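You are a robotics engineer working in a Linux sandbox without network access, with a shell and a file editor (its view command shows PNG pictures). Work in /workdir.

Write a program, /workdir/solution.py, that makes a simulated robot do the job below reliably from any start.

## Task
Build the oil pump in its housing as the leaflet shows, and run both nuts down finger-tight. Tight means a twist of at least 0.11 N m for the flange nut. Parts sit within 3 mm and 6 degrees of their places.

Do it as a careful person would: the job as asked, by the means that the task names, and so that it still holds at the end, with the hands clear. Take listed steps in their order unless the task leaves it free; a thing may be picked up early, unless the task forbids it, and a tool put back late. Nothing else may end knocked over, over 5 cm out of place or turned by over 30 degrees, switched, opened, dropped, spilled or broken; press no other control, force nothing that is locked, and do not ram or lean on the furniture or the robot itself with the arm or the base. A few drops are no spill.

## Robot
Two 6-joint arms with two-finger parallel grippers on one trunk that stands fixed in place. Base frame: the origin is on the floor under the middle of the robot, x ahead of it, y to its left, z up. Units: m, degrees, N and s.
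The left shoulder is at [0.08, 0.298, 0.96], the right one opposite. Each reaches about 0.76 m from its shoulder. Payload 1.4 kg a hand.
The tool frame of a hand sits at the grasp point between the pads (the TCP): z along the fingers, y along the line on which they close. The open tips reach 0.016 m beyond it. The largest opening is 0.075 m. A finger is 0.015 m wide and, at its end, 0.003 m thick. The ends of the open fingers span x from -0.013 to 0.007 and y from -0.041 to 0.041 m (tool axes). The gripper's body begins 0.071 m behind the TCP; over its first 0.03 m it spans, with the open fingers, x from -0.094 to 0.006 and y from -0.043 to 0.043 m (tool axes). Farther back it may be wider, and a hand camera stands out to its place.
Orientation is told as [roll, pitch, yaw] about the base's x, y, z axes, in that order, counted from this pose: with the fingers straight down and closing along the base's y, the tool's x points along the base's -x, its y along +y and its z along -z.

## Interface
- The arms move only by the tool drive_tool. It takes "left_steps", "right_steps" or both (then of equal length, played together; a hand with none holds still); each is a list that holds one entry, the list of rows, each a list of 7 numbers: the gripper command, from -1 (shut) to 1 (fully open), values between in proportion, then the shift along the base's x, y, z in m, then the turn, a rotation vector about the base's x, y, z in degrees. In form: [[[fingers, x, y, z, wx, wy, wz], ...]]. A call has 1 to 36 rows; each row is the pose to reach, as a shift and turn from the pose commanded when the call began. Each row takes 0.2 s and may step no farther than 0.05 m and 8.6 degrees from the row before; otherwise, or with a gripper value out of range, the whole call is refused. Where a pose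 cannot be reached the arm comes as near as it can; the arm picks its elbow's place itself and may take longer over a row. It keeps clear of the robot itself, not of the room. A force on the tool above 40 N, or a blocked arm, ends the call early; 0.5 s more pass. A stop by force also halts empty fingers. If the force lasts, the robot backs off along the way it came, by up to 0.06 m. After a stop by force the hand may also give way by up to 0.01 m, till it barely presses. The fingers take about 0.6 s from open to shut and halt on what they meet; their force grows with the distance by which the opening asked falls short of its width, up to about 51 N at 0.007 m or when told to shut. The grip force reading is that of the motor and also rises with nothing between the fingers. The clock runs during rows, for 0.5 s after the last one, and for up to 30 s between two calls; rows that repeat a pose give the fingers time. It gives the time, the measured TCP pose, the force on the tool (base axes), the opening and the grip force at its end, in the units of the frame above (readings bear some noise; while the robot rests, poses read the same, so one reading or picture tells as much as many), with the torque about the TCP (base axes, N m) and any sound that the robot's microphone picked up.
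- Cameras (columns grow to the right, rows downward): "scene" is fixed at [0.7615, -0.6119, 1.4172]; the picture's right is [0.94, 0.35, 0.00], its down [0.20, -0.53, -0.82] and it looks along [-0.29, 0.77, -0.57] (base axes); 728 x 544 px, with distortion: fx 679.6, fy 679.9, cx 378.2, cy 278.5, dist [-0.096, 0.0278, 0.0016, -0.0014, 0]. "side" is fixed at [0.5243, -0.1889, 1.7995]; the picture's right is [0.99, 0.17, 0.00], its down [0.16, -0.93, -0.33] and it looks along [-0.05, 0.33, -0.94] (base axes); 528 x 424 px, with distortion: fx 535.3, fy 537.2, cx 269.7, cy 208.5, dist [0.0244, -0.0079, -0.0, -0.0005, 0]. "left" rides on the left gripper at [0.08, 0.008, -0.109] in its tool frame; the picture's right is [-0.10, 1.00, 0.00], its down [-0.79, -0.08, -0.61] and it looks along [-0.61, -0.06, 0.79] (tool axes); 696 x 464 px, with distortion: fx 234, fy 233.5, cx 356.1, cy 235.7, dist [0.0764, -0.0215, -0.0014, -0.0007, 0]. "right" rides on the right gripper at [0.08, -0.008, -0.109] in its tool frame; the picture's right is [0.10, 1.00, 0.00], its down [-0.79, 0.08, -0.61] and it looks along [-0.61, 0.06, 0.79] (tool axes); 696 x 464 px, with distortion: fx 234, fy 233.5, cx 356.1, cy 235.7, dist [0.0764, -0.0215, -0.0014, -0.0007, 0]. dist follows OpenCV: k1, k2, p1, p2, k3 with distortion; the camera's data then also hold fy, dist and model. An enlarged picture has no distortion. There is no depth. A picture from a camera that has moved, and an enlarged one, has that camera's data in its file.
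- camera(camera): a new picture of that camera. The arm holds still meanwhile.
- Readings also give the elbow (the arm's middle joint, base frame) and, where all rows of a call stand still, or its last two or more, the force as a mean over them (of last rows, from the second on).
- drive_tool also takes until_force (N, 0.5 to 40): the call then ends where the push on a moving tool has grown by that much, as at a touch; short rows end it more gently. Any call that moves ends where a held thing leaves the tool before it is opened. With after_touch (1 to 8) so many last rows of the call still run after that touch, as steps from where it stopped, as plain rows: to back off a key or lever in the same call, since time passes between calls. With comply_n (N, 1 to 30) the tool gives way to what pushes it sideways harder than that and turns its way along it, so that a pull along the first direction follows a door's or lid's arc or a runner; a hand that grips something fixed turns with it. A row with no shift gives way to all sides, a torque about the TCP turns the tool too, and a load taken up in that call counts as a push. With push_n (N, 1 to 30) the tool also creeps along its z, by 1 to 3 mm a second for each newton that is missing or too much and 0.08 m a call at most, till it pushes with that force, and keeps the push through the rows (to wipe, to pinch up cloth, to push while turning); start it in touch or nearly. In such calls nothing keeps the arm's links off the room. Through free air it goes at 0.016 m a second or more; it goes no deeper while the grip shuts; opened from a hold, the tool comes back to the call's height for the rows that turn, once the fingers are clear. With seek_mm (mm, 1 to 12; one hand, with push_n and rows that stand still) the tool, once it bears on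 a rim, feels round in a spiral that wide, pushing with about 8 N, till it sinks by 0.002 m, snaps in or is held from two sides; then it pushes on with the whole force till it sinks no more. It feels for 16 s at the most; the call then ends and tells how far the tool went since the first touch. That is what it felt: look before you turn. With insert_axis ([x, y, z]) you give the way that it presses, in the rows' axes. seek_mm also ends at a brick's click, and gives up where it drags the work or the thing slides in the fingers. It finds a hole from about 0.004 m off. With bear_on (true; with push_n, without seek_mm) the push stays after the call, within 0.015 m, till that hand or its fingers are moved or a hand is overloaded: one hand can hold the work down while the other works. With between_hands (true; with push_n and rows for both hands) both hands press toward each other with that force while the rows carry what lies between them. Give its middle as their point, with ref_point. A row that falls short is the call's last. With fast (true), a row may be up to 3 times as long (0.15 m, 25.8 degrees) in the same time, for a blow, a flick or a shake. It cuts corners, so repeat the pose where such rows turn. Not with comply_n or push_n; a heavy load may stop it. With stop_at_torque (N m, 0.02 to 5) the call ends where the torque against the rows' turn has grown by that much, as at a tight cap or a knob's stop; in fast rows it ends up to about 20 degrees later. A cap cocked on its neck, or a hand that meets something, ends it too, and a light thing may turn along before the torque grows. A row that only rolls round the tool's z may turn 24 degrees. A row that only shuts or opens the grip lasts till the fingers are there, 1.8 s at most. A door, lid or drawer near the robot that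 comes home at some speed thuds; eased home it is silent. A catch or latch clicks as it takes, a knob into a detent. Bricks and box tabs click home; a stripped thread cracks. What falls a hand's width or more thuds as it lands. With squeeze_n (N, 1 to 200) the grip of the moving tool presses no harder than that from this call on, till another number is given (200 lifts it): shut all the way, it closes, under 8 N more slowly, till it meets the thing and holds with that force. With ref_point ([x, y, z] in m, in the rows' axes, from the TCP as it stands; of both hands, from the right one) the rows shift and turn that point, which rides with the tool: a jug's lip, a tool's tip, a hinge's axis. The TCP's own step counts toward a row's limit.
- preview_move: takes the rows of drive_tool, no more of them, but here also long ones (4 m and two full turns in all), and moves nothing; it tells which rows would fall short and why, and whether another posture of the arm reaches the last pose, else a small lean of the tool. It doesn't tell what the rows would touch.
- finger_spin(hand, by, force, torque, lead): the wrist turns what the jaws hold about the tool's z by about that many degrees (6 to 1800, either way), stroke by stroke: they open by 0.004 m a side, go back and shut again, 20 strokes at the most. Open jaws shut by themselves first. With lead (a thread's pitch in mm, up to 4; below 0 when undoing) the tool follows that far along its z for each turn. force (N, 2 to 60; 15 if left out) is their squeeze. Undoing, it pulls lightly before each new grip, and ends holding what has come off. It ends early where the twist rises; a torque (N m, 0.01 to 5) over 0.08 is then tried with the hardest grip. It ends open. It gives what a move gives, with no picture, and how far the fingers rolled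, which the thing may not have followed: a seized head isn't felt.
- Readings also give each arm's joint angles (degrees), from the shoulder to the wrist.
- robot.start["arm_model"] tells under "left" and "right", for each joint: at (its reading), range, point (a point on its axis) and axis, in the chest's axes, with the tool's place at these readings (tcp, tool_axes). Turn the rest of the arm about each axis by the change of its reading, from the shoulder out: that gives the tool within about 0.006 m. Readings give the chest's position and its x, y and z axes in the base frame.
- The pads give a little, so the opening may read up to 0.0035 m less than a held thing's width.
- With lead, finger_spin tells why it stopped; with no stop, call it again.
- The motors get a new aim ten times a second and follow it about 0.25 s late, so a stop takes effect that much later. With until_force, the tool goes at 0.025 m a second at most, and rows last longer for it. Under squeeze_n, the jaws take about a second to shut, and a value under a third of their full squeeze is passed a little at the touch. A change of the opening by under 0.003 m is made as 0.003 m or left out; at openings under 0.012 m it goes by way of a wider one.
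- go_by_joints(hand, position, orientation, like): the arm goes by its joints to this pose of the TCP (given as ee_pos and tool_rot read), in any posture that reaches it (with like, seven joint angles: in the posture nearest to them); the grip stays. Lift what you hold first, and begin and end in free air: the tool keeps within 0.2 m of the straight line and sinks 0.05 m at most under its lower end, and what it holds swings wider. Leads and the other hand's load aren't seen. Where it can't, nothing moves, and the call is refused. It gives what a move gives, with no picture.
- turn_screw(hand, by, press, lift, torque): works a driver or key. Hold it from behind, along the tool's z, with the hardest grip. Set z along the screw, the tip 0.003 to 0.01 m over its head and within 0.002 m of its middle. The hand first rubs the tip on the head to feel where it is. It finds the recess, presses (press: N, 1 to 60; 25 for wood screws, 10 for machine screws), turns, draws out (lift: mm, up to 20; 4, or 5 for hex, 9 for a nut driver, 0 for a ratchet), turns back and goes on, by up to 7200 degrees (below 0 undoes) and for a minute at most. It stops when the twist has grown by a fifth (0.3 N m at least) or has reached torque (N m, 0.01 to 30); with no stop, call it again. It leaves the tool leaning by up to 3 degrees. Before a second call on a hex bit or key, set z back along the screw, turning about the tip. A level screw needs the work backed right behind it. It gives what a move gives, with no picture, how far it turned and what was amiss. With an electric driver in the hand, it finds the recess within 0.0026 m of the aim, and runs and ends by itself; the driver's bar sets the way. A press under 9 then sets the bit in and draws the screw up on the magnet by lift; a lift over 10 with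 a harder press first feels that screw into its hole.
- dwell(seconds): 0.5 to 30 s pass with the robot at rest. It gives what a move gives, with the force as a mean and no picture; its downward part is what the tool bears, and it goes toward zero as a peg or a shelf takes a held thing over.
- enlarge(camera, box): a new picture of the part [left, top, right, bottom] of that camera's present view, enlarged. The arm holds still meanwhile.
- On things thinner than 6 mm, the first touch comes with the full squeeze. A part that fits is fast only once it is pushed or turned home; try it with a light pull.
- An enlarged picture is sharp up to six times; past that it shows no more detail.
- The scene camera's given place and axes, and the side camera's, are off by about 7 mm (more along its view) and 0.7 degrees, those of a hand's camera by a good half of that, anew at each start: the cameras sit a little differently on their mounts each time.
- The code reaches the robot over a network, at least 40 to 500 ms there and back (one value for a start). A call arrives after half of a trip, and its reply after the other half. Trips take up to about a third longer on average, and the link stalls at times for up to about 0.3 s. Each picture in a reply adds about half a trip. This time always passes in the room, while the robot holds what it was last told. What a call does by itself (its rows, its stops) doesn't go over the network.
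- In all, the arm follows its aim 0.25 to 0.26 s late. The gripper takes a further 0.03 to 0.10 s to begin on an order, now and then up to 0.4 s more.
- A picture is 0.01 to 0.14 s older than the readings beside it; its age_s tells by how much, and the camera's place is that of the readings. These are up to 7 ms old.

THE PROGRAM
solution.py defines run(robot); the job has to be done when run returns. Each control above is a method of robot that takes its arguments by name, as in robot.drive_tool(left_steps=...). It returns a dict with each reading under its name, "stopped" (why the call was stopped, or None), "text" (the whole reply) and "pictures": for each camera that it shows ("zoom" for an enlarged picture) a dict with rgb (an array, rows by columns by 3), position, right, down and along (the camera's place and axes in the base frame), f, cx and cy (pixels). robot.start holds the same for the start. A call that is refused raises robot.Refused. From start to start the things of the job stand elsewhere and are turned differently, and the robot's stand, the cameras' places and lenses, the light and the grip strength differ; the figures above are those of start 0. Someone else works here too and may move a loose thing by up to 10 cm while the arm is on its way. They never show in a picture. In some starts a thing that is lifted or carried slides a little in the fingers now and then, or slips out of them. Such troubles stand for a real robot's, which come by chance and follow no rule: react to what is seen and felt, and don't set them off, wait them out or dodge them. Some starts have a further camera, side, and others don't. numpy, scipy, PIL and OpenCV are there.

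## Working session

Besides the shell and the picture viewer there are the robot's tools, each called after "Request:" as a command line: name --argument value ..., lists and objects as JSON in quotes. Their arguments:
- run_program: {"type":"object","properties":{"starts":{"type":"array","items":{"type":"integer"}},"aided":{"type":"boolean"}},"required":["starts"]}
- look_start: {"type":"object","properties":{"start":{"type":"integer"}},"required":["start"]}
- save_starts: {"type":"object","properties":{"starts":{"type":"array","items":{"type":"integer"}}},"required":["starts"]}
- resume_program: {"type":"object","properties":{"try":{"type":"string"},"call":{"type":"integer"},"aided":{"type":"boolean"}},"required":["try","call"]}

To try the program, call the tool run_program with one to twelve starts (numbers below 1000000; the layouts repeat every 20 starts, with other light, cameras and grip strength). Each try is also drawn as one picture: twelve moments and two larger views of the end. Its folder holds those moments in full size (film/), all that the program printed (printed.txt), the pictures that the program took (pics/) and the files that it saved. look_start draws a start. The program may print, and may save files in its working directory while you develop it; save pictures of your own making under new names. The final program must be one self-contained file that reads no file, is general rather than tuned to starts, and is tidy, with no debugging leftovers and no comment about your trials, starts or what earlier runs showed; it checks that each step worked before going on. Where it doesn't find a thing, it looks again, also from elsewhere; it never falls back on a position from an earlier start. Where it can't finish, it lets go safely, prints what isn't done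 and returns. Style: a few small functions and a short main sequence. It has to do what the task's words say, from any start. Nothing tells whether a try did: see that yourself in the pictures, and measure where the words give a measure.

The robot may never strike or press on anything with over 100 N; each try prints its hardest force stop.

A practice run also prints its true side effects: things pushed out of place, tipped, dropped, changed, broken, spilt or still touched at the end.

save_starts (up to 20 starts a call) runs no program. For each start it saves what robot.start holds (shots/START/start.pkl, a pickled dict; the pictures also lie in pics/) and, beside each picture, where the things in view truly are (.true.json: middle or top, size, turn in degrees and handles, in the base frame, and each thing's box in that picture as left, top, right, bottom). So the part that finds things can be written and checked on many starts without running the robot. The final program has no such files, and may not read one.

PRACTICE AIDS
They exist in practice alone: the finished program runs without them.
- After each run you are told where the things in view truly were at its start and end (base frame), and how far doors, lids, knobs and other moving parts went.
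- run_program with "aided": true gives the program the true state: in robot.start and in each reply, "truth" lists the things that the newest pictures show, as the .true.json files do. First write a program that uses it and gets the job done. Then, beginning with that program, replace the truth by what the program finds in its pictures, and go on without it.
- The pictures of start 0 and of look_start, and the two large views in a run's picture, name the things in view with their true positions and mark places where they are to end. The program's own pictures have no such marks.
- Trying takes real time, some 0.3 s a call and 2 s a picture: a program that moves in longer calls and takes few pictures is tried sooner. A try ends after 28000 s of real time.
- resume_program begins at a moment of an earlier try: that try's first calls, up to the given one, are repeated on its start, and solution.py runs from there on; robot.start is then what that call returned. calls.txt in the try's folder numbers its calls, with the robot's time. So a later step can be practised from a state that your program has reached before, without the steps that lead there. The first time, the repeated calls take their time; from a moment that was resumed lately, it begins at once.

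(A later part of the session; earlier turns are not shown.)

```bash
cd /workdir; cat src/a_*.py src/b_*.py
```

```text
"""Builds the oil pump: outer rotor, inner rotor, plunger, spring, cover, then both nuts.

Everything is measured against the pump's jig by fitting edge models to pictures. The same
sightings calibrate the soft arms, which are then nudged through their friction to each place.
Lengths are in metres and angles in radians; only the shape tables are in millimetres.
"""
import itertools
from dataclasses import dataclass

import cv2
import numpy as np
from scipy import ndimage
from scipy.spatial import ConvexHull, cKDTree
from scipy.spatial.transform import Rotation

MM, DEG = 0.001, np.pi / 180
X, Y, Z = 0, 1, 2
SAME = np.eye(4)
inv, norm = np.linalg.inv, np.linalg.norm


class Trouble(Exception):
    """A step did not work out."""


# ---------------------------------------------------------------- geometry

def shift(x=0.0, y=0.0, z=0.0):
    pose = np.eye(4)
    pose[:3, 3] = x, y, z
    return pose


def turn(axis, angle):
    """Rotation about a coordinate axis as a pose; an array of angles gives an array of poses."""
    pose = np.tile(SAME, np.shape(angle) + (1, 1))
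    i, j = (axis + 1) % 3, (axis + 2) % 3
    pose[..., i, i] = pose[..., j, j] = np.cos(angle)
    pose[..., j, i], pose[..., i, j] = np.sin(angle), -np.sin(angle)
    return pose


def raised(pose, height):
    return shift(z=height) @ pose


def twist(step):
    """The pose for a shift and a rotation vector."""
    pose = shift(*step[:3])
    pose[:3, :3] = Rotation.from_rotvec(step[3:]).as_matrix()
    return pose


def untwist(pose):
    return np.r_[pose[:3, 3], Rotation.from_matrix(pose[:3, :3]).as_rotvec()]


def gap(start, end):
    """Shift and rotation vector from one pose to another, in base axes."""
    return np.r_[end[:3, 3] - start[:3, 3], untwist(end @ inv(start))[3:]]


def adjoint(pose):
    """Carries small twists from the pose's own frame into its parent's."""
    axes = pose[:3, :3]
    return np.block([[axes, np.cross(pose[:3, 3], axes.T).T], [np.zeros((3, 3)), axes]])


def spread(across, up, tilt, yaw):
    """Covariance of a pose, from standard deviations in millimetres and degrees."""
    return np.diag(np.square([across * MM, across * MM, up * MM, tilt * DEG, tilt * DEG, yaw * DEG]))


def moved(pose, points):
    return points @ np.swapaxes(pose[..., :3, :3], -1, -2) + pose[..., None, :3, 3]


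def box(xs, ys, zs):
    return np.array(list(itertools.product(xs, ys, zs)), float)


def unit(vectors):
    return vectors / (norm(vectors, axis=-1, keepdims=True) + 1e-12)


def wrapped(angle, period=2 * np.pi):
    return (angle + period / 2) % period - period / 2


def heading(vector):
    return np.arctan2(vector[1], vector[0])


# ---------------------------------------------------------------- shapes (millimetres)

def ring(radius, x=0.0, y=0.0, corners=60, phase=0.0):
    angles = np.arange(corners) * 2 * np.pi / corners + phase * DEG
    return np.c_[x + radius * np.cos(angles), y + radius * np.sin(angles)]


def rectangle(half_x, half_y):
    return np.array([[1.0, -1], [1, 1], [-1, 1], [-1, -1]]) * [half_x, half_y]


def belt(*circles):
    """The outline of a belt laid anticlockwise round circles given as (radius, x, y)."""
    circles = np.array(circles, float)
    steps = np.roll(circles, -1, 0) - circles
    leave = heading(steps.T[1:]) - np.arccos(-steps[:, 0] / norm(steps[:, 1:], axis=1))
    arcs = [a + np.linspace(0, (b - a) % (2 * np.pi), 14) for a, b in zip(np.roll(leave, 1), leave)]
    return np.vstack([c[1:] + c[0] * np.c_[np.cos(arc), np.sin(arc)] for c, arc in zip(circles, arcs)])


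def carved(centres, radius, limit):
    """What is left of a disc of radius `limit` when circles are cut out of its rim."""
    rays = ring(1, corners=240)
    along = rays @ centres.T
    chord = along ** 2 - (centres ** 2).sum(1) + radius ** 2
    hits = np.where((chord > 0) & (along > 0), along - np.sqrt(abs(chord)), limit)
    return rays * np.minimum(hits.min(1), limit)[:, None]


def walk(outline, count):
    """Evenly spaced points on an outline, with their tangents."""
    steps = np.roll(outline, -1, 0) - outline
    marks = np.r_[0, np.cumsum(norm(steps, axis=1))]
    at = (np.arange(count) + 0.5) * marks[-1] / count
    i = np.searchsorted(marks, at) - 1
    return outline[i] + unit(steps)[i] * (at - marks[i])[:, None], unit(steps)[i]


def layers(outline, *heights):
    return np.vstack([np.c_[outline, np.full(len(outline), z)] for z in heights])


def perimeter(outline):
    return norm(np.roll(outline, -1, 0) - outline, axis=1).sum()


class Body:
    """A solid of upright prisms (outline, bottom, top, flags, samples round the outline).

    Flags: t, b and s if its top rim, bottom rim and sides show as edges; h for a hole;
    m for a mere marking. Of a rounded body only the silhouette shows.
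    """
    CELL = 0.5

    def __init__(self, *prisms, rounded=False):
        self.prisms, self.rounded = prisms, rounded
        rims, skin = [], []
        for outline, bottom, top, flags, count in prisms:
            points, tangents = walk(outline, count)
            for flag, z, facing in ('t', top, 1), ('b', bottom, -1):
                if flag in flags:
                    facing *= not set('hm') & set(flags)
                    rims.append(np.c_[layers(points, z) * MM, layers(tangents, 0), np.full(count, facing)])
            if 'm' not in flags:
                heights = np.linspace(bottom, top, int((top - bottom) / 4) + 2)
                skin.append(layers(walk(outline, int(perimeter(outline) / 3))[0], *heights))
        self.rims, self.skin = np.vstack(rims), np.vstack(skin) * MM
        self.low, self.high = self.skin.min(0) / MM - 2, self.skin.max(0) / MM + 2
        self.middle = self.skin.mean(0)
        self.radius = norm(self.skin - self.middle, axis=1).max()
        self.solid = np.zeros(((self.high - self.low) / self.CELL).astype(int)[::-1] + 2, bool)
        for outline, bottom, top, flags, _ in prisms:
            mask = np.zeros(self.solid.shape[1:], np.uint8)
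            cv2.fillPoly(mask, [np.round((outline - self.low[:2]) / self.CELL * 16).astype(np.int32)], 1, shift=4)
            a, b = (round((z - self.low[Z]) / self.CELL) for z in (bottom, top))
            if 'h' in flags:
                self.solid[a:b + 1] &= mask == 0
            elif 'm' not in flags:
                self.solid[a:b] |= cv2.erode(mask, np.ones((3, 3))) > 0

    def edges(self, eye):
        """Points and tangents on the rims that face the eye and on the sides' silhouettes."""
        points, tangents, facing = self.rims[:, :3], self.rims[:, 3:6], self.rims[:, 6]
        sight = eye - points
        end, side = sight[:, Z] * facing > 0, np.cross(sight, tangents)[:, Z] > 0
        shown = (facing == 0) | (end ^ side if self.rounded else end | side)
        points, tangents = [points[shown]], [tangents[shown]]
        for outline, bottom, top, flags, count in self.prisms:
            if 's' in flags:
                steps, sight = np.roll(outline, -1, 0) - outline, eye[:2] / MM - outline
                front = sight[:, X] * steps[:, Y] > sight[:, Y] * steps[:, X]
                count = max(2, int((top - bottom) * count / perimeter(outline)))
                heights = bottom + (top - bottom) * (np.arange(count) + 0.5) / count
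                points.append(layers(outline[front != np.roll(front, 1)], *heights) * MM)
                tangents.append(np.tile([0, 0, 1.0], (len(points[-1]), 1)))
        return np.vstack(points), np.vstack(tangents)

    def hides(self, points, eye):
        points, eye = points / MM, eye / MM
        rays = unit(eye - points) + 1e-9
        a, b = (self.low - points) / rays, (self.high - points) / rays
        enter = np.maximum(np.minimum(a, b).max(1), 1.0)
        leave = np.minimum(np.maximum(a, b).min(1), norm(eye - points, axis=1))
        hit = leave > enter
        along = enter[hit, None] + (leave - enter)[hit, None] * np.linspace(0, 1, 50) ** 1.3
        cell = ((points[hit, None] + along[..., None] * rays[hit, None] - self.low) / self.CELL + 0.5).astype(int)
        hit[hit] = self.solid[cell[..., Z], cell[..., Y], cell[..., X]].any(1)
        return hit

    def heights(self, points):
        """How high the solid stands under each point; 0 beside it."""
        levels = np.arange(1, len(self.solid) + 1, dtype=np.float32) * self.CELL + self.low[Z]
        cells = (points[..., :2] / MM - self.low[:2]) / self.CELL
        return ndimage.map_coordinates((self.solid.T * levels).max(-1), np.moveaxis(cells, -1, 0), order=0) * MM


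class Block:
    """A convex solid, given by its corners."""

    def __init__(self, corners):
        self.faces = ConvexHull(np.array(corners) * MM).equations

    def hides(self, points, eye):
        outside = points @ self.faces[:, :3].T + self.faces[:, 3]
        rate = (eye - points) @ self.faces[:, :3].T + 1e-12
        crossing = -outside / rate
        return np.where(rate < 0, crossing, 0).max(1) < np.where(rate > 0, crossing, 1).min(1)


class Wire:
    """Bare straight edges, given as (from, to, samples)."""

    def __init__(self, *lines):
        self.points = np.vstack([np.linspace(a, b, 2 * n + 1)[1::2] for a, b, n in lines]) * MM
        self.tangents = np.vstack([np.tile(unit(np.subtract(b, a)), (n, 1)) for a, b, n in lines])

    def edges(self, eye):
        return self.points, self.tangents

    def hides(self, points, eye):
        return np.zeros(len(points), bool)


def placed(pose, things):
    """Things are lists of (shape, pose); this moves them all."""
    return [(shape, pose @ at) for shape, at in things]


def in_sight(points, eye, blockers):
    shown = np.ones(points.shape[:-1], bool)
    for shape, pose in blockers:
        shown[shown] = ~shape.hides(moved(inv(pose), points[shown]), moved(inv(pose), eye[None])[0])
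    return shown


# ---------------------------------------------------------------- the pump

BENCH_HEIGHT = 0.74
LEAFLET, NEIGHBOUR = 0.195, (0.34, -0.105)  # where the leaflet and the next workplace begin, in the jig's frame
PLATE, DECK, FLOOR, STUD_TOP = 8.0, 44.5, 24.5, 65.5
STUDS, BORE, SHAFT = ((47, 17), (-47, -17)), (-40, 20), (3.5, 0)
CASING = belt((35, 0, 0), (12, *STUDS[0]), (35, 0, 0), (14, *BORE), (12, *STUDS[1]))
ROLLING = ring(21, corners=720) + ring(3.5, corners=720)[np.arange(720) * 5 % 720]

JIG = Body(
    (rectangle(84.75, 57.45), 0, PLATE, 't', 110), (CASING, PLATE, DECK, 'ts', 130),
    (rectangle(10, 10) + (8, -39), 14, 34, '', 4),
    (ring(26.25), FLOOR, DECK - 1.28, 'htb', 50), (ring(27.35), DECK - 1, DECK, 'ht', 60),
    (ring(7.2, *BORE), 10, DECK - 1.28, 'ht', 20), (ring(8.28, *BORE), DECK - 1, DECK, 'ht', 24),
    (ring(6.15, *SHAFT), 15, FLOOR - 0.6, 'ht', 16), (ring(6.7, *SHAFT), FLOOR - 1, FLOOR, 'ht', 16),
    *[(ring(3.9, *at), DECK, STUD_TOP - 1, 's', 14) for at in STUDS],
    *[(ring(3.0, *at), 0, STUD_TOP, 'mt', 12) for at in STUDS],
    *[(ring(7.92, *at), PLATE, 9.5, 't', 16) for at in rectangle(75, 48)],
    *[(ring(5.8, *at, 6, 30), PLATE, 14, '', 12) for at in rectangle(75, 48)])
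HOLDER = Body((rectangle(26, 26), 0, 16, 'tbs', 80), (ring(6.5), 5, 16, 'ht', 20))
OUTER_ROTOR = Body(
    (ring(26), 0.8, 19.3, 'tbs', 70), (ring(25.5), 19.3, 19.8, 't', 70),
    (carved(ring(21.15, corners=5, phase=36), 8.2, 20.4), 0, 19.8, 'htb', 110))
INNER_ROTOR = Body(
    (carved(ROLLING, 8.4, 20), 7.8, 27.6, 'tbs', 80), (ring(6), 27.6, 57.4, 'ts', 24),
    (ring(5.45, corners=6), 57.4, 67.8, 'ts', 24), (ring(6), 1.6, 7.8, 'bs', 24))
PLUNGER = Body(
    (ring(6.95), 0.8, 7.5, 'tbs', 40), (ring(6.95), 12.5, 19.25, 'tbs', 40), (ring(6.2), 0, 20.1, 't', 40))
SPRING = Body((ring(6.25), 0.2, 21.8, 'tbs', 48), rounded=True)
COVER = Body(
    (CASING, 0, 7.05, 'tbs', 130), (ring(10.5, *BORE), 7.05, 11.6, 'tbs', 24),
    (ring(12.95, *SHAFT), 7.05, 23.5, 'tbs', 36), (ring(12.45, *SHAFT), 7.05, 24, 't', 36),
    (ring(6.6, *SHAFT), 0, 24, 'ht', 24), *[(ring(4.67, *at), 0, 7.05, 'ht', 18) for at in STUDS])
NUT = Body(
    (ring(8.6), 0, 0.87, 'tb', 40), (ring(7.53, corners=6, phase=30), 2.5, 11, 'ts', 48),
    (ring(3.8), 0, 11, 'ht', 24))


@dataclass(eq=False)
class Part:
    """A loose thing. Sizes are in millimetres; heights are those of its underside above the bench."""
    name: str
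    body: Body
    colour: str
    period: int  # degrees after which it looks the same again; 0 if round
    seat: tuple = (0, 0, 0)  # where it belongs on the jig
    gates: tuple = ()  # heights at which it enters something
    release: float = 0  # height to which it is led
    width: float = 0  # between the pads
    tips: float = 0  # of the fingertips above its underside
    axis: tuple = (0, 0)  # of what the pads take hold of
    pose: np.ndarray = None
    seated: bool = False

    @property
    def things(self):
        return [(self.body, SAME)]

    def around(self, margin):
        """The corners of a box round the part."""
        return moved(self.pose, box(*np.c_[self.body.low * MM - margin, self.body.high * MM + margin]))

    def covers(self, spot):
        return norm((moved(self.pose, self.body.skin) - spot)[:, :2], axis=1).min() < 0.22 * self.body.radius + 5 * MM

    def rests(self, spot, step):
        """The poses in which it may stand at a spot, and those in which it may lie there."""
        tall = self.body.high[Z] > 2 * self.body.high[X]
        standing = turn(Z, np.arange(0, self.period or 1, step) * DEG)
        lying = turn(Z, np.arange(0, 360 * tall, step) * DEG) @ turn(Y, 90 * DEG) @ turn(Z, 45 * DEG)
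        return [[shift(*spot - [*pose[:2, :3] @ self.body.middle, moved(pose, self.body.skin)[:, Z].min() * lies]) @ pose
                 for pose in poses] for lies, poses in enumerate((standing, lying))]


def pump_parts():
    """The parts in the leaflet's order; a nut's seat is the start of its thread."""
    return [Part('outer rotor', OUTER_ROTOR, 'grey', 72, (0, 0, FLOOR), (DECK,), 37.5, 52, 9),
            Part('inner rotor', INNER_ROTOR, 'grey', 90, (*SHAFT, 16.7), (36.5,), 18.5, 12, 38),
            Part('plunger', PLUNGER, 'yellow', 0, (*BORE, 10), (DECK,), 37.5, 13.9, 9.5),
            Part('spring', SPRING, 'blue', 0, (*BORE, 30), (DECK,), 36.5, 13, 10.5),
            Part('cover', COVER, 'grey', 360, (0, 0, DECK), (84.5, STUD_TOP), 46, 25.9, 12.5, SHAFT),
            Part('first nut', NUT, 'yellow', 60, (*STUDS[0], 58.7), (STUD_TOP,), 56, 13, 3.2),
            Part('second nut', NUT, 'yellow', 60, (*STUDS[1], 58.7), (STUD_TOP,), 56, 13, 3.2)]
```

```bash
cd /workdir; cat src/c_*.py src/d_*.py
```

```text
# ---------------------------------------------------------------- pictures

# Log ratios of red and of blue to green, counted from those of the bench.
COLOURS = dict(bench=(0, 0), navy=(0.04, 0.29), blue=(-0.22, 0.48), grey=(0.15, 0.09), wood=(0.37, -0.25), yellow=(0.22, -0.4))


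class View:
    """A picture with its lens, the best known pose of its camera and the hands that were in the way."""

    def __init__(self, picture):
        self.rgb = picture['rgb']
        self.size = np.array(self.rgb.shape[1::-1])
        self.focal = np.array([picture['f'], picture.get('fy', picture['f'])])
        self.centre = np.array([picture['cx'], picture['cy']])
        self.dist = picture.get('dist')
        u, _, v = np.linalg.svd(np.array([picture['right'], picture['down'], picture['along']]).T)
        self.pose = shift(*picture['position'])
        self.pose[:3, :3] = u @ v
        self.hands, self.cache = [], {}

    def lens(self, points):
        """Pixels of points given in the camera's frame."""
        depth = np.maximum(points[..., Z], MM)
        x, y = points[..., X] / depth, points[..., Y] / depth
        if self.dist is not None:
            k1, k2, p1, p2, _ = self.dist
            r2 = np.minimum(x * x + y * y, 3.3)
            gain = 1 + k1 * r2 + k2 * r2 * r2 + 2 * (p1 * np.clip(y, -2, 2) + p2 * np.clip(x, -2, 2))
            x, y = x * gain + p2 * r2, y * gain + p1 * r2
        return np.stack([x, y], -1) * self.focal + self.centre

    def project(self, points):
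        return self.lens(moved(inv(self.pose), points))

    def frames(self, pixels):
        return ((pixels > 3) & (pixels < self.size - 4)).all(-1)

    def tints(self, points):
        pixels = self.project(points)
        column, row = np.clip(pixels + 0.5, 0, self.size - 1).astype(int).T
        r, g, b = np.log(cv2.GaussianBlur(self.rgb, (0, 0), 0.7)[row, column] + 8.0).T
        return np.stack([r - g, b - g], -1), self.frames(pixels)

    def colours(self, points, blockers):
        """The colour's name at each point that is in sight; the greenest part of the bench sets the white balance."""
        ground, framed = self.tints(box(np.arange(0.25, 0.7, 0.01), np.arange(-0.4, 0.5, 0.01), [BENCH_HEIGHT]))
        greenest = np.argsort(ground.sum(1) + 9 * ~framed)[:framed.sum() // 2 + 1]
        tints, framed = self.tints(points)
        miss = norm((tints - np.median(ground[greenest], axis=0))[..., None, :] - list(COLOURS.values()), axis=-1)
        shown = framed & in_sight(points, self.pose[:3, 3], [*self.hands, *blockers])
        return np.where(shown, np.array(list(COLOURS))[miss.argmin(-1)], '')

    def pixels_per_metre(self, pose):
        return self.focal[0] / max((inv(self.pose) @ pose)[Z, 3], 0.03)

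    def leverage(self, pose):
        """The weight of shifts at a pose: the squared angle by which they show."""
        ray = pose[:3, 3] - self.pose[:3, 3]
        return (np.eye(3) - np.outer(unit(ray), unit(ray))) / (ray @ ray)

    def outline(self, things, blockers):
        """The visible edge points of things, with their pixels and their normals in the picture."""
        points, ahead = [], []
        for shape, pose in things:
            at, tangents = shape.edges((inv(pose) @ self.pose)[:3, 3])
            points.append(moved(pose, at))
            ahead.append(moved(pose, at + tangents * 0.1 * MM))
        points, ahead = np.vstack(points), np.vstack(ahead)
        shown = self.frames(self.project(points)) & in_sight(points, self.pose[:3, 3], [*self.hands, *things, *blockers])
        pixels = self.project(points[shown])
        return points[shown], pixels, unit(self.project(ahead[shown]) - pixels)[:, ::-1] * [1, -1]

    def edges_across(self, pixels, normals, reach):
        """Offsets and weights of the picture's edges along each normal."""
        blur = 0.8 if reach < 8 else 1.3
        if blur not in self.cache:
            self.cache[blur] = cv2.GaussianBlur(self.rgb.astype(np.float32), (0, 0), blur)
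        steps, profile = np.arange(-reach - 2, reach + 3), 0
        for aside in -1.5, 0, 1.5:
            at = (pixels + aside * normals[:, ::-1] * [1, -1])[:, None] + steps[:, None] * normals[:, None]
            profile += cv2.remap(self.cache[blur], at.astype(np.float32), None, cv2.INTER_LINEAR,
                                 borderMode=cv2.BORDER_REPLICATE) / 3
        slope = norm(profile[:, 2:] - profile[:, :-2], axis=-1)
        a, b, c = slope[:, :-2], slope[:, 1:-1], slope[:, 2:]
        peak = (b > a) & (b >= c) & (b > 5)
        offsets = steps[2:-2] + np.where(peak, 0.5 * (a - c) / np.minimum(a - 2 * b + c, -1e-6), 0)
        return offsets, peak * b * b / (b * b + 15 ** 2)

    def edge_maps(self, scale):
        """Edge strength in eight directions, in a picture shrunk by `scale`."""
        if scale not in self.cache:
            small = cv2.resize(self.rgb, None, fx=1 / scale, fy=1 / scale, interpolation=cv2.INTER_AREA)
            small = cv2.GaussianBlur(small.astype(np.float32), (0, 0), 0.8)
            dx, dy = cv2.Sobel(small, -1, 1, 0) / 8, cv2.Sobel(small, -1, 0, 1) / 8
            xx, yy, xy = (dx * dx).sum(-1), (dy * dy).sum(-1), (dx * dy).sum(-1)
            self.cache[scale] = np.array([
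                cv2.GaussianBlur(((xx - yy) * c + 2 * xy * s) / (xx + yy + 60), (0, 0), 0.8)
                for c, s in ring(1, corners=8)], np.float32)
        return self.cache[scale]

    def slide(self, things, blockers, reach):
        """Slides the outline over the picture: (score, shift square to the view) of its best place."""
        _, pixels, normals = self.outline(things, blockers)
        if len(pixels) < 12:
            return 0.0, np.zeros(3)
        density = self.pixels_per_metre(things[0][1])
        scale = int(np.clip(np.ptp(pixels, axis=0).max() / 50, 1, 6))
        half = int(min(reach * density, 300) / scale) + 1
        maps = np.pad(self.edge_maps(scale), ((0, 0), (half, half + 2), (half, half + 2)))
        cells = np.round((pixels + 0.5) / scale - 0.5).astype(int)
        ways = np.round(heading(normals.T) * 8 / np.pi).astype(int) % 8
        score = sum(maps[w, y:y + 2 * half + 1, x:x + 2 * half + 1] for (x, y), w in zip(cells, ways))
        best = np.array(np.unravel_index(score.argmax(), score.shape)[::-1]) - half
        return score.max() / (len(pixels) + 10), self.pose[:3, :2] @ best * scale / density


@dataclass
class Fit:
    pose: np.ndarray
    cov: np.ndarray
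    shares: list

    @property
    def quality(self):
        """The share of the model's visible edges that the pictures confirm."""
        return float(np.mean(self.shares)) if self.shares else 0.0


def fit_edges(views, things, pose, cov, blockers=(), reaches=(14, 8, 5, 3, 3), prior=None):
    """Refines the pose of things until their edges lie on those in the views.

    `cov` tells how far it may be from the prior pose, in base axes about its own origin.
    """
    prior, stiffness = pose if prior is None else prior, inv(cov)
    for reach in reaches:
        found = []
        for view in views:
            points, pixels, normals = view.outline(placed(pose, things), blockers)
            if len(points) >= 12:
                found.append((view, moved(inv(pose), points), pixels, normals,
                              *view.edges_across(pixels, normals, reach)))
        for width in reach * np.array([0.6, 0.4, 0.25]):
            seen, pull, shares = np.eye(6), stiffness @ gap(pose, prior), []
            for view, points, pixels, normals, offsets, weights in found:
                points = moved(pose, points)
                now = view.project(points)
                rate = ((view.project(points + 1e-5 * np.eye(3)[:, None]) - now) * normals).sum(-1).T / 1e-5
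                rate = np.c_[rate, np.cross(points - pose[:3, 3], rate)]
                miss = offsets - ((now - pixels) * normals).sum(1)[:, None]
                weight = weights / (1 + (miss / width) ** 2) ** 2
                best = np.arange(len(points)), weight.argmax(1)
                miss, weight = miss[best], weight[best]
                seen += (rate.T * weight) @ rate / (2 * width) ** 2
                pull += rate.T @ (weight * miss) / (2 * width) ** 2
                close = np.clip(0.2 * MM * view.pixels_per_metre(pose), 1.0, 2.0)
                shares.append(np.mean(((abs(offsets - ((now - pixels) * normals).sum(1)[:, None]) < close)
                                       & (weights > 0)).any(1)))
            step = np.linalg.solve(seen + stiffness, pull)
            pose = shift(*pose[:3, 3]) @ twist(step) @ shift(*-pose[:3, 3]) @ pose
    return Fit(pose, inv(seen), shares)


def locate(views, things, pose, cov, blockers, reach):
    """Like fit_edges, for things whose outline may show as far as `reach` from where it is expected."""
    stiffness, pull = inv(cov[:3, :3]) * (0.04 * DEG) ** 2, np.zeros(3)
    for view in views:
        score, offset = view.slide(placed(pose, things), blockers, reach)
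        stiffness += score * view.leverage(pose)
        pull += score * view.leverage(pose) @ offset
    starts = pose, shift(*np.linalg.solve(stiffness, pull)) @ pose
    return max((fit_edges(views, things, start, cov, blockers, prior=pose) for start in starts), key=lambda f: f.quality)


# ---------------------------------------------------------------- the arms

DOWN = turn(Y, np.pi)
JOINT_AXES = (Z, Y, Y, Y, X, Z)
LINKS = np.array([(0.02, 0, 0), (0, 0, 0.264), (0.245, 0, 0.06), (0, 0, -0.074), (0, 0, 0), (-0.044, 0, -0.1663)])
MASSES = np.array([0, 1.47, 0.98, 0.47, 0.4, 0.7])
MASS_CENTRES = np.array([(0, 0, 0), (0, 0, 0.13), (0.12, 0, 0.054), (0, 0, -0.05), (0, 0, -0.04), (0, 0, -0.08)])
JOINT_RANGE = np.array([[-140, -80, -56, -170, -80, -112], [140, 110, 78, -6, 80, 112]]) * DEG
FRICTION = np.array([0.55, 1.65, 1.0, 0.95, 0.85, 0.72]) * DEG
PLAY = np.array([0.18, 0, 0, 0.045, 0.1, 0.07]) * DEG
OPEN = 75 * MM
FINGER = np.array([(16, 5.4, -3, 3.2), (-12, 6.6, -29, 7.3), (-56, 8.5, -70, 23)])  # z, front, back, thickness


def chain(joints):
    """The frames of the six joints and of the tool, in the arm's own base frame."""
    pose, frames = SAME, []
    for i, axis in enumerate(JOINT_AXES):
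        frames.append(pose @ turn(axis, joints[..., i]))
        pose = frames[-1] @ shift(*LINKS[i])
    return np.array(frames + [pose @ DOWN])


def solve_joints(pose):
    """The joint angles for one or many tool poses; out of reach, the elbow comes out straight."""
    flange = pose @ DOWN
    wrist = (flange @ shift(*-LINKS[5]))[..., :3, 3]
    swing = np.arctan2(wrist[..., Y], wrist[..., X])
    rest = turn(Z, -swing) @ flange
    pitch = np.arctan2(rest[..., 0, 2], rest[..., 2, 2])
    out = np.hypot(wrist[..., X], wrist[..., Y]) - LINKS[0, X] - LINKS[3, Z] * np.sin(pitch)
    up = wrist[..., Z] - LINKS[3, Z] * np.cos(pitch)
    a, b = norm(LINKS[1]), norm(LINKS[2])
    bend = np.arccos(np.clip((out ** 2 + up ** 2 - a * a - b * b) / (2 * a * b), -1, 1))
    shoulder = np.arctan2(out, up) - np.arctan2(b * np.sin(bend), a + b * np.cos(bend))
    elbow = bend - np.arctan2(LINKS[2, X], LINKS[2, Z])
    return np.stack([swing, shoulder, elbow, pitch - shoulder - elbow, -np.arcsin(np.clip(rest[..., 1, 2], -1, 1)),
                     np.arctan2(rest[..., 1, 0], rest[..., 1, 1])], -1)


def joint_room(joints):
    """How far the joints are inside their working range."""
    return np.minimum(joints - JOINT_RANGE[0], JOINT_RANGE[1] - joints).min(-1)


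def gravity_load(joints):
    frames = chain(joints)
    centres = [moved(frame, centre[None])[..., 0, :] for frame, centre in zip(frames, MASS_CENTRES)]
    levers = [sum(MASSES[k] * (centres[k] - frames[j][..., :3, 3]) for k in range(j, 6)) for j in range(6)]
    return np.stack([(np.cross(lever, [0, 0, -9.81]) * frame[..., :3, axis]).sum(-1)
                     for lever, frame, axis in zip(levers, frames, JOINT_AXES)], -1)


def hand_corners(width):
    """The convex pieces of a hand in its tool frame: four of the fingers, rail, motor and camera."""
    half = width / MM / 2
    pieces = [np.array([(x, side * y, z) for z, front, back, thick in FINGER[i:i + 2]
                        for y in (half, half + thick) for x in (front, back)])
              for i in (0, 1) for side in (1, -1)]
    return pieces + [box((-94, 8), (-52, 52), (-85, -56)), box((-76, -12), (-32, 32), (-270, -85)),
                     box((72, 104), (-25, 25), (-136, -104))]


def hand_blocks(width):
    """The pieces of a hand, a little enlarged, as things that block a view."""
    return [(Block(c + 0.5 * np.sign(c - c.mean(0))), SAME) for c in hand_corners(width)]


def hand_skin(width):
    """Points all over a hand, densest at the fingertips."""
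    skin = []
    for corners, counts in zip(hand_corners(width), 2 * [(9, 2, 5)] + 2 * [(6, 2, 6)] + [(7, 7, 2), (3, 3, 7), (4, 4, 4)]):
        shares = box(*(np.linspace(0, 1, n) for n in counts))[:, None]
        skin.append(np.where(box((0, 1), (0, 1), (0, 1)), shares, 1 - shares).prod(-1) @ corners)
    return np.vstack(skin) * MM


OPEN_HAND = hand_skin(OPEN)


def finger_edges(width):
    """The edges of the fingers that their own hand's camera sees against the bench."""
    corners = np.array([(8.1, 19.1, -44.3), (6.7, 7.3, -12.3), (5.6, 3.85, 11.7), (5.4, 3.2, 15.7), (5.4, 0.3, 15.7),
                        (-2.9, 0.2, 15.7), (-14.1, 0.06, 3.7), (-23.4, 0.54, -6.3), (-38.2, 1.64, -22.3)])
    fingers = [(corners + (0, width / MM / 2, 0)) * (1, side, 1) for side in (1, -1)]
    return Wire(*[line for f in fingers for line in zip(f, f[1:], (20, 14, 3, 4, 5, 10, 7, 10))])


def pose_path(start, end, step):
    """Poses on the straight way between two poses, about `step` apart, without the first."""
    way = gap(start, end)
    count = int(max(norm(way[:3]), 0.2 * norm(way[3:])) / step) + 1
    return np.array([shift(*start[:3, 3]) @ twist(way * t) @ shift(*-start[:3, 3]) @ start
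                     for t in np.linspace(0, 1, count + 1)[1:]])


class Calibration:
    """Where a hand and its camera truly are, fitted to all the camera's sightings of the jig.

    Six unknowns each for the camera's mount, the arm's base, the joints' offsets, their sag under
    load and their play. A state is the joints' angles and the part of their play that is taken up.
    """
    DOUBT = np.r_[[0.004] * 3, [0.007] * 3, 0.02, 0.02, 0.008, 0.01, 0.01, 0.02, [0.035] * 6,
                  1e-6, 0.004, 0.004, 0.02, 0.02, 1e-6, [0.4] * 6]
    SLACK = 0.06 * DEG

    def __init__(self, base, mount):
        self.told = base, mount
        self.errors, self.expected = np.zeros((5, 6)), np.zeros((5, 6))
        self.prior = np.diag(self.DOUBT ** -2.0)
        self.cov = inv(self.prior)
        self.sightings, self.rest = [], np.zeros(6)

    @property
    def mount(self):
        return twist(self.errors[0]) @ self.told[1]

    @property
    def base(self):
        return self.told[0] @ twist(self.errors[1])

    def fitted_joints(self, state):
        joints = state[0] + self.errors[2]
        return joints + self.errors[3] * gravity_load(joints) + self.errors[4] * state[1]

    def nearby(self, angles):
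        """What the fit left unexplained at the last sighting still holds near that posture."""
        last = self.sightings[-1][0][0] if self.sightings else 0
        return self.rest * np.exp(-norm(angles - last, axis=-1, keepdims=True) / (30 * DEG))

    def frames(self, state):
        return self.base @ chain(self.fitted_joints(state) + self.nearby(state[0]))

    def angles_for(self, pose):
        joints = solve_joints(inv(self.base) @ pose)
        angles = joints - self.errors[3] * gravity_load(joints - self.errors[3] * gravity_load(joints)) - self.errors[2]
        return angles - self.nearby(angles)

    def camera_and_rates(self, state):
        """The fitted camera pose, and its twist for each unknown."""
        joints = self.fitted_joints(state)
        frames = chain(joints)
        back = inv(frames[6] @ self.mount)
        by_joint = np.stack([adjoint(back @ frame)[:, 3 + axis] for frame, axis in zip(frames, JOINT_AXES)], 1)
        factors = 1, gravity_load(joints), state[1]
        return self.base @ inv(back), np.hstack([adjoint(inv(self.mount)), adjoint(back), *[by_joint * f for f in factors]])

    def camera_cov(self, state):
        rates = self.camera_and_rates(state)[1]
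        return rates @ self.cov @ rates.T + rates[:, 12:18] @ rates[:, 12:18].T * self.SLACK ** 2

    def set_mount(self, mount, cov):
        self.errors[0] = self.expected[0] = untwist(mount @ inv(self.told[1]))
        self.prior[:6, :6] = inv(cov + spread(0.3, 0.3, 0.1, 0.1)) + np.diag(self.DOUBT[:6] ** -2.0)

    def add(self, state, camera, cov):
        self.sightings = [s for s in self.sightings if norm(s[0][0] - state[0]) > 8 * DEG] + [(state, camera, cov)]
        for _ in range(3):
            stiffness, pull = self.prior.copy(), self.prior @ (self.expected - self.errors).ravel()
            for state, camera, cov in self.sightings:
                fitted, rates = self.camera_and_rates(state)
                slack = rates[:, 12:18] * self.SLACK
                weight, miss = inv(cov + slack @ slack.T), untwist(inv(fitted) @ camera)
                stiffness += rates.T @ weight @ rates
                pull += rates.T @ weight @ miss
            self.cov = inv(stiffness)
            self.errors += (self.cov @ pull).reshape(5, 6)
        self.rest = self.SLACK * slack.T @ weight @ (miss - rates @ self.cov @ pull)


class Arm:
    """One arm. Its joints stick until the command leads them by their friction, so every move adds that lead."""

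    def __init__(self, robot, name):
        self.robot, self.name, self.sign = robot, name, 1 if name == 'left' else -1
        self.shoulder = shift(0.06, 0.3 * self.sign, 0.96)
        self.lead = np.array([-FRICTION, FRICTION])
        self.way, self.opening = np.zeros(6), OPEN
        self.part = self.hold = None
        self.angles = self.motors = self.aim = self.read_motors(robot.start)
        self.read(robot.start)
        self.lens = View(robot.start['pictures'][name])
        self.model = Calibration(self.shoulder, inv(self.nominal(self.motors)) @ self.lens.pose)

    def nominal(self, angles):
        return self.shoulder @ chain(angles)[6]

    def read_motors(self, reply):
        """The joint readings, sharpened by the finer reading of the tool's position."""
        signs = [-self.sign, 1, 1, 1, self.sign, self.sign]
        motors = (np.delete(reply[f'{self.name}_joint angles'], 2) - [0, 0, 90, 90, 90, 0]) * signs * DEG
        places = self.nominal(motors + 1e-5 * np.eye(7, 6))[:, :3, 3]
        rates = (places[:6] - places[6]) / 1e-5
        return motors + rates @ np.linalg.solve(rates.T @ rates + 0.01 * np.eye(3), reply[f'{self.name}_ee_pos'] - places[6])

    def read(self, reply):
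        self.reply, self.motors = reply, self.read_motors(reply)
        self.angles = np.clip(self.angles, self.motors - PLAY, self.motors + PLAY)
        self.width = reply[f'{self.name}_gripper_width']

    @property
    def state(self):
        return self.angles, self.motors - self.angles

    @property
    def tool(self):
        return self.model.frames(self.state)[6]

    @property
    def camera(self):
        return self.tool @ self.model.mount

    @property
    def camera_cov(self):
        return self.model.camera_cov(self.state)

    @property
    def holds(self):
        return self.part is not None and self.width > 5 * MM

    def correct(self, camera, cov):
        self.model.add(self.state, camera, cov)

    def skeleton(self, angles):
        """Points along the links and on the hand."""
        frames = self.model.frames((angles, 0))
        return np.vstack([*np.linspace(frames[:-1, :3, 3], frames[1:, :3, 3], 6), moved(frames[6], OPEN_HAND[::8])])

    def take_over(self):
        """Makes the commanded pose known, by commanding the pose that the arm is in."""
        self.aim, pose = self.motors, self.nominal(self.motors)
        angles = Rotation.from_matrix((pose @ DOWN)[:3, :3]).as_euler('xyz', degrees=True)
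        self.read(self.robot.go_by_joints(hand=self.name, position=pose[:3, 3].tolist(),
                                          orientation=angles.tolist(), like=self.reply[f'{self.name}_joint angles']))

    def send(self, aims, **options):
        """Plays joint aims as rows; True if they ended at a torque that was asked for."""
        rows = [self.aim]
        for aim in aims:
            step = gap(self.nominal(rows[-1]), self.nominal(aim))
            rows += list(np.linspace(rows[-1], aim, int(max(norm(step[:3]) / 0.047, norm(step[3:]) / (8.2 * DEG))) + 2)[1:])
        for chunk in np.array_split(rows[1:], (len(rows) + 34) // 36):
            steps = [[2 * self.opening / OPEN - 1, *(gap(self.nominal(self.aim), pose) / [1, 1, 1, DEG, DEG, DEG]).tolist()]
                     for pose in self.nominal(chunk)]
            self.read(self.robot.drive_tool(**{f'{self.name}_steps': [steps]}, **options))
            stopped = self.reply['stopped']
            self.aim = self.motors if stopped else chunk[-1]
            if stopped and 'torque grew' in stopped:
                return True
            if stopped:
                raise Trouble(stopped)
        return False

    def leads(self, way):
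        return self.lead.mean(0) + way * (self.lead[1] - self.lead[0]) / 2

    def resting(self, angles):
        """An aim that moves nothing but keeps the play taken up."""
        return angles + self.leads(self.way * [0.6, 0, 0, 0.3, 0.45, 0.4])

    def follow(self, path, free=True, **options):
        """Leads the joints along a path of angles. A free move also teaches the friction."""
        steps = np.diff([self.angles, *path], axis=0)
        ways = np.clip(steps / (0.02 * DEG), -1, 1)
        self.way = np.where(abs(ways[-1]) == 1, ways[-1], self.way)
        aims = path + self.leads(ways) + np.clip(steps, -0.5 * DEG, 0.5 * DEG) * [0.4, -0.15, -0.15, 0.1, 0.4, 0.25]
        stopped = self.send([*aims, aims[-1], aims[-1], self.resting(path[-1])], **options)
        if free and not stopped:
            learnt = 0.5 * np.clip(path[-1] - self.angles, -0.4 * DEG, 0.4 * DEG)
            self.lead += learnt * [ways[-1] == -1, ways[-1] == 1]
            self.lead = np.clip(self.lead, [-1.8 * FRICTION, 0.1 * FRICTION], [-0.1 * FRICTION, 1.8 * FRICTION])
        return stopped

    def trace(self, poses, free=True, **options):
        return self.follow(self.model.angles_for(poses) + self.angles - self.model.angles_for(self.tool), free, **options)

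    def glide(self, pose, step=4 * MM, free=True):
        self.trace(pose_path(self.tool, pose, step), free)

    def nudge(self, goal, point, tolerance):
        """One small step of a frame in the hand toward a goal, by as few joints as pay off."""
        frames = self.model.frames(self.state)
        here = frames[6] @ point
        axes = frames[range(6), :3, JOINT_AXES]
        rates = np.c_[np.cross(axes, here[:3, 3] - frames[:6, :3, 3]), axes].T / tolerance[:, None]
        miss, scatter = gap(here, goal) / tolerance, np.array([0.06, 0.15, 0.2, 0.1, 0.06, 0.08]) * DEG
        options = []
        for used in box((0, 1), (0, 1), (0, 1))[np.indices((8, 8)).reshape(2, -1).T[1:]].reshape(-1, 6):
            step = np.linalg.lstsq(rates * used, miss, rcond=None)[0]
            options.append((30 * np.sum((miss - rates @ step) ** 4) + norm(rates * used * scatter) ** 2, step))
        self.follow(np.array([self.angles + min(options, key=lambda o: o[0])[1]]))

    def settle(self, goal, point=SAME, across=0.7, up=0.8, tilt=0.8, tries=12):
        """Nudges until a frame in the hand is within tolerance (mm, degrees) of a goal."""
        tolerance = np.sqrt(np.diag(spread(across, up, tilt, tilt)))
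        for _ in range(tries):
            if abs(gap(self.tool @ point, goal) / tolerance).max() < 1:
                return True
            self.nudge(goal, point, tolerance)
        return False

    def set_jaws(self, opening):
        self.opening = float(np.clip(opening, 0, OPEN))
        self.send([self.resting(self.angles)] * 3)
```

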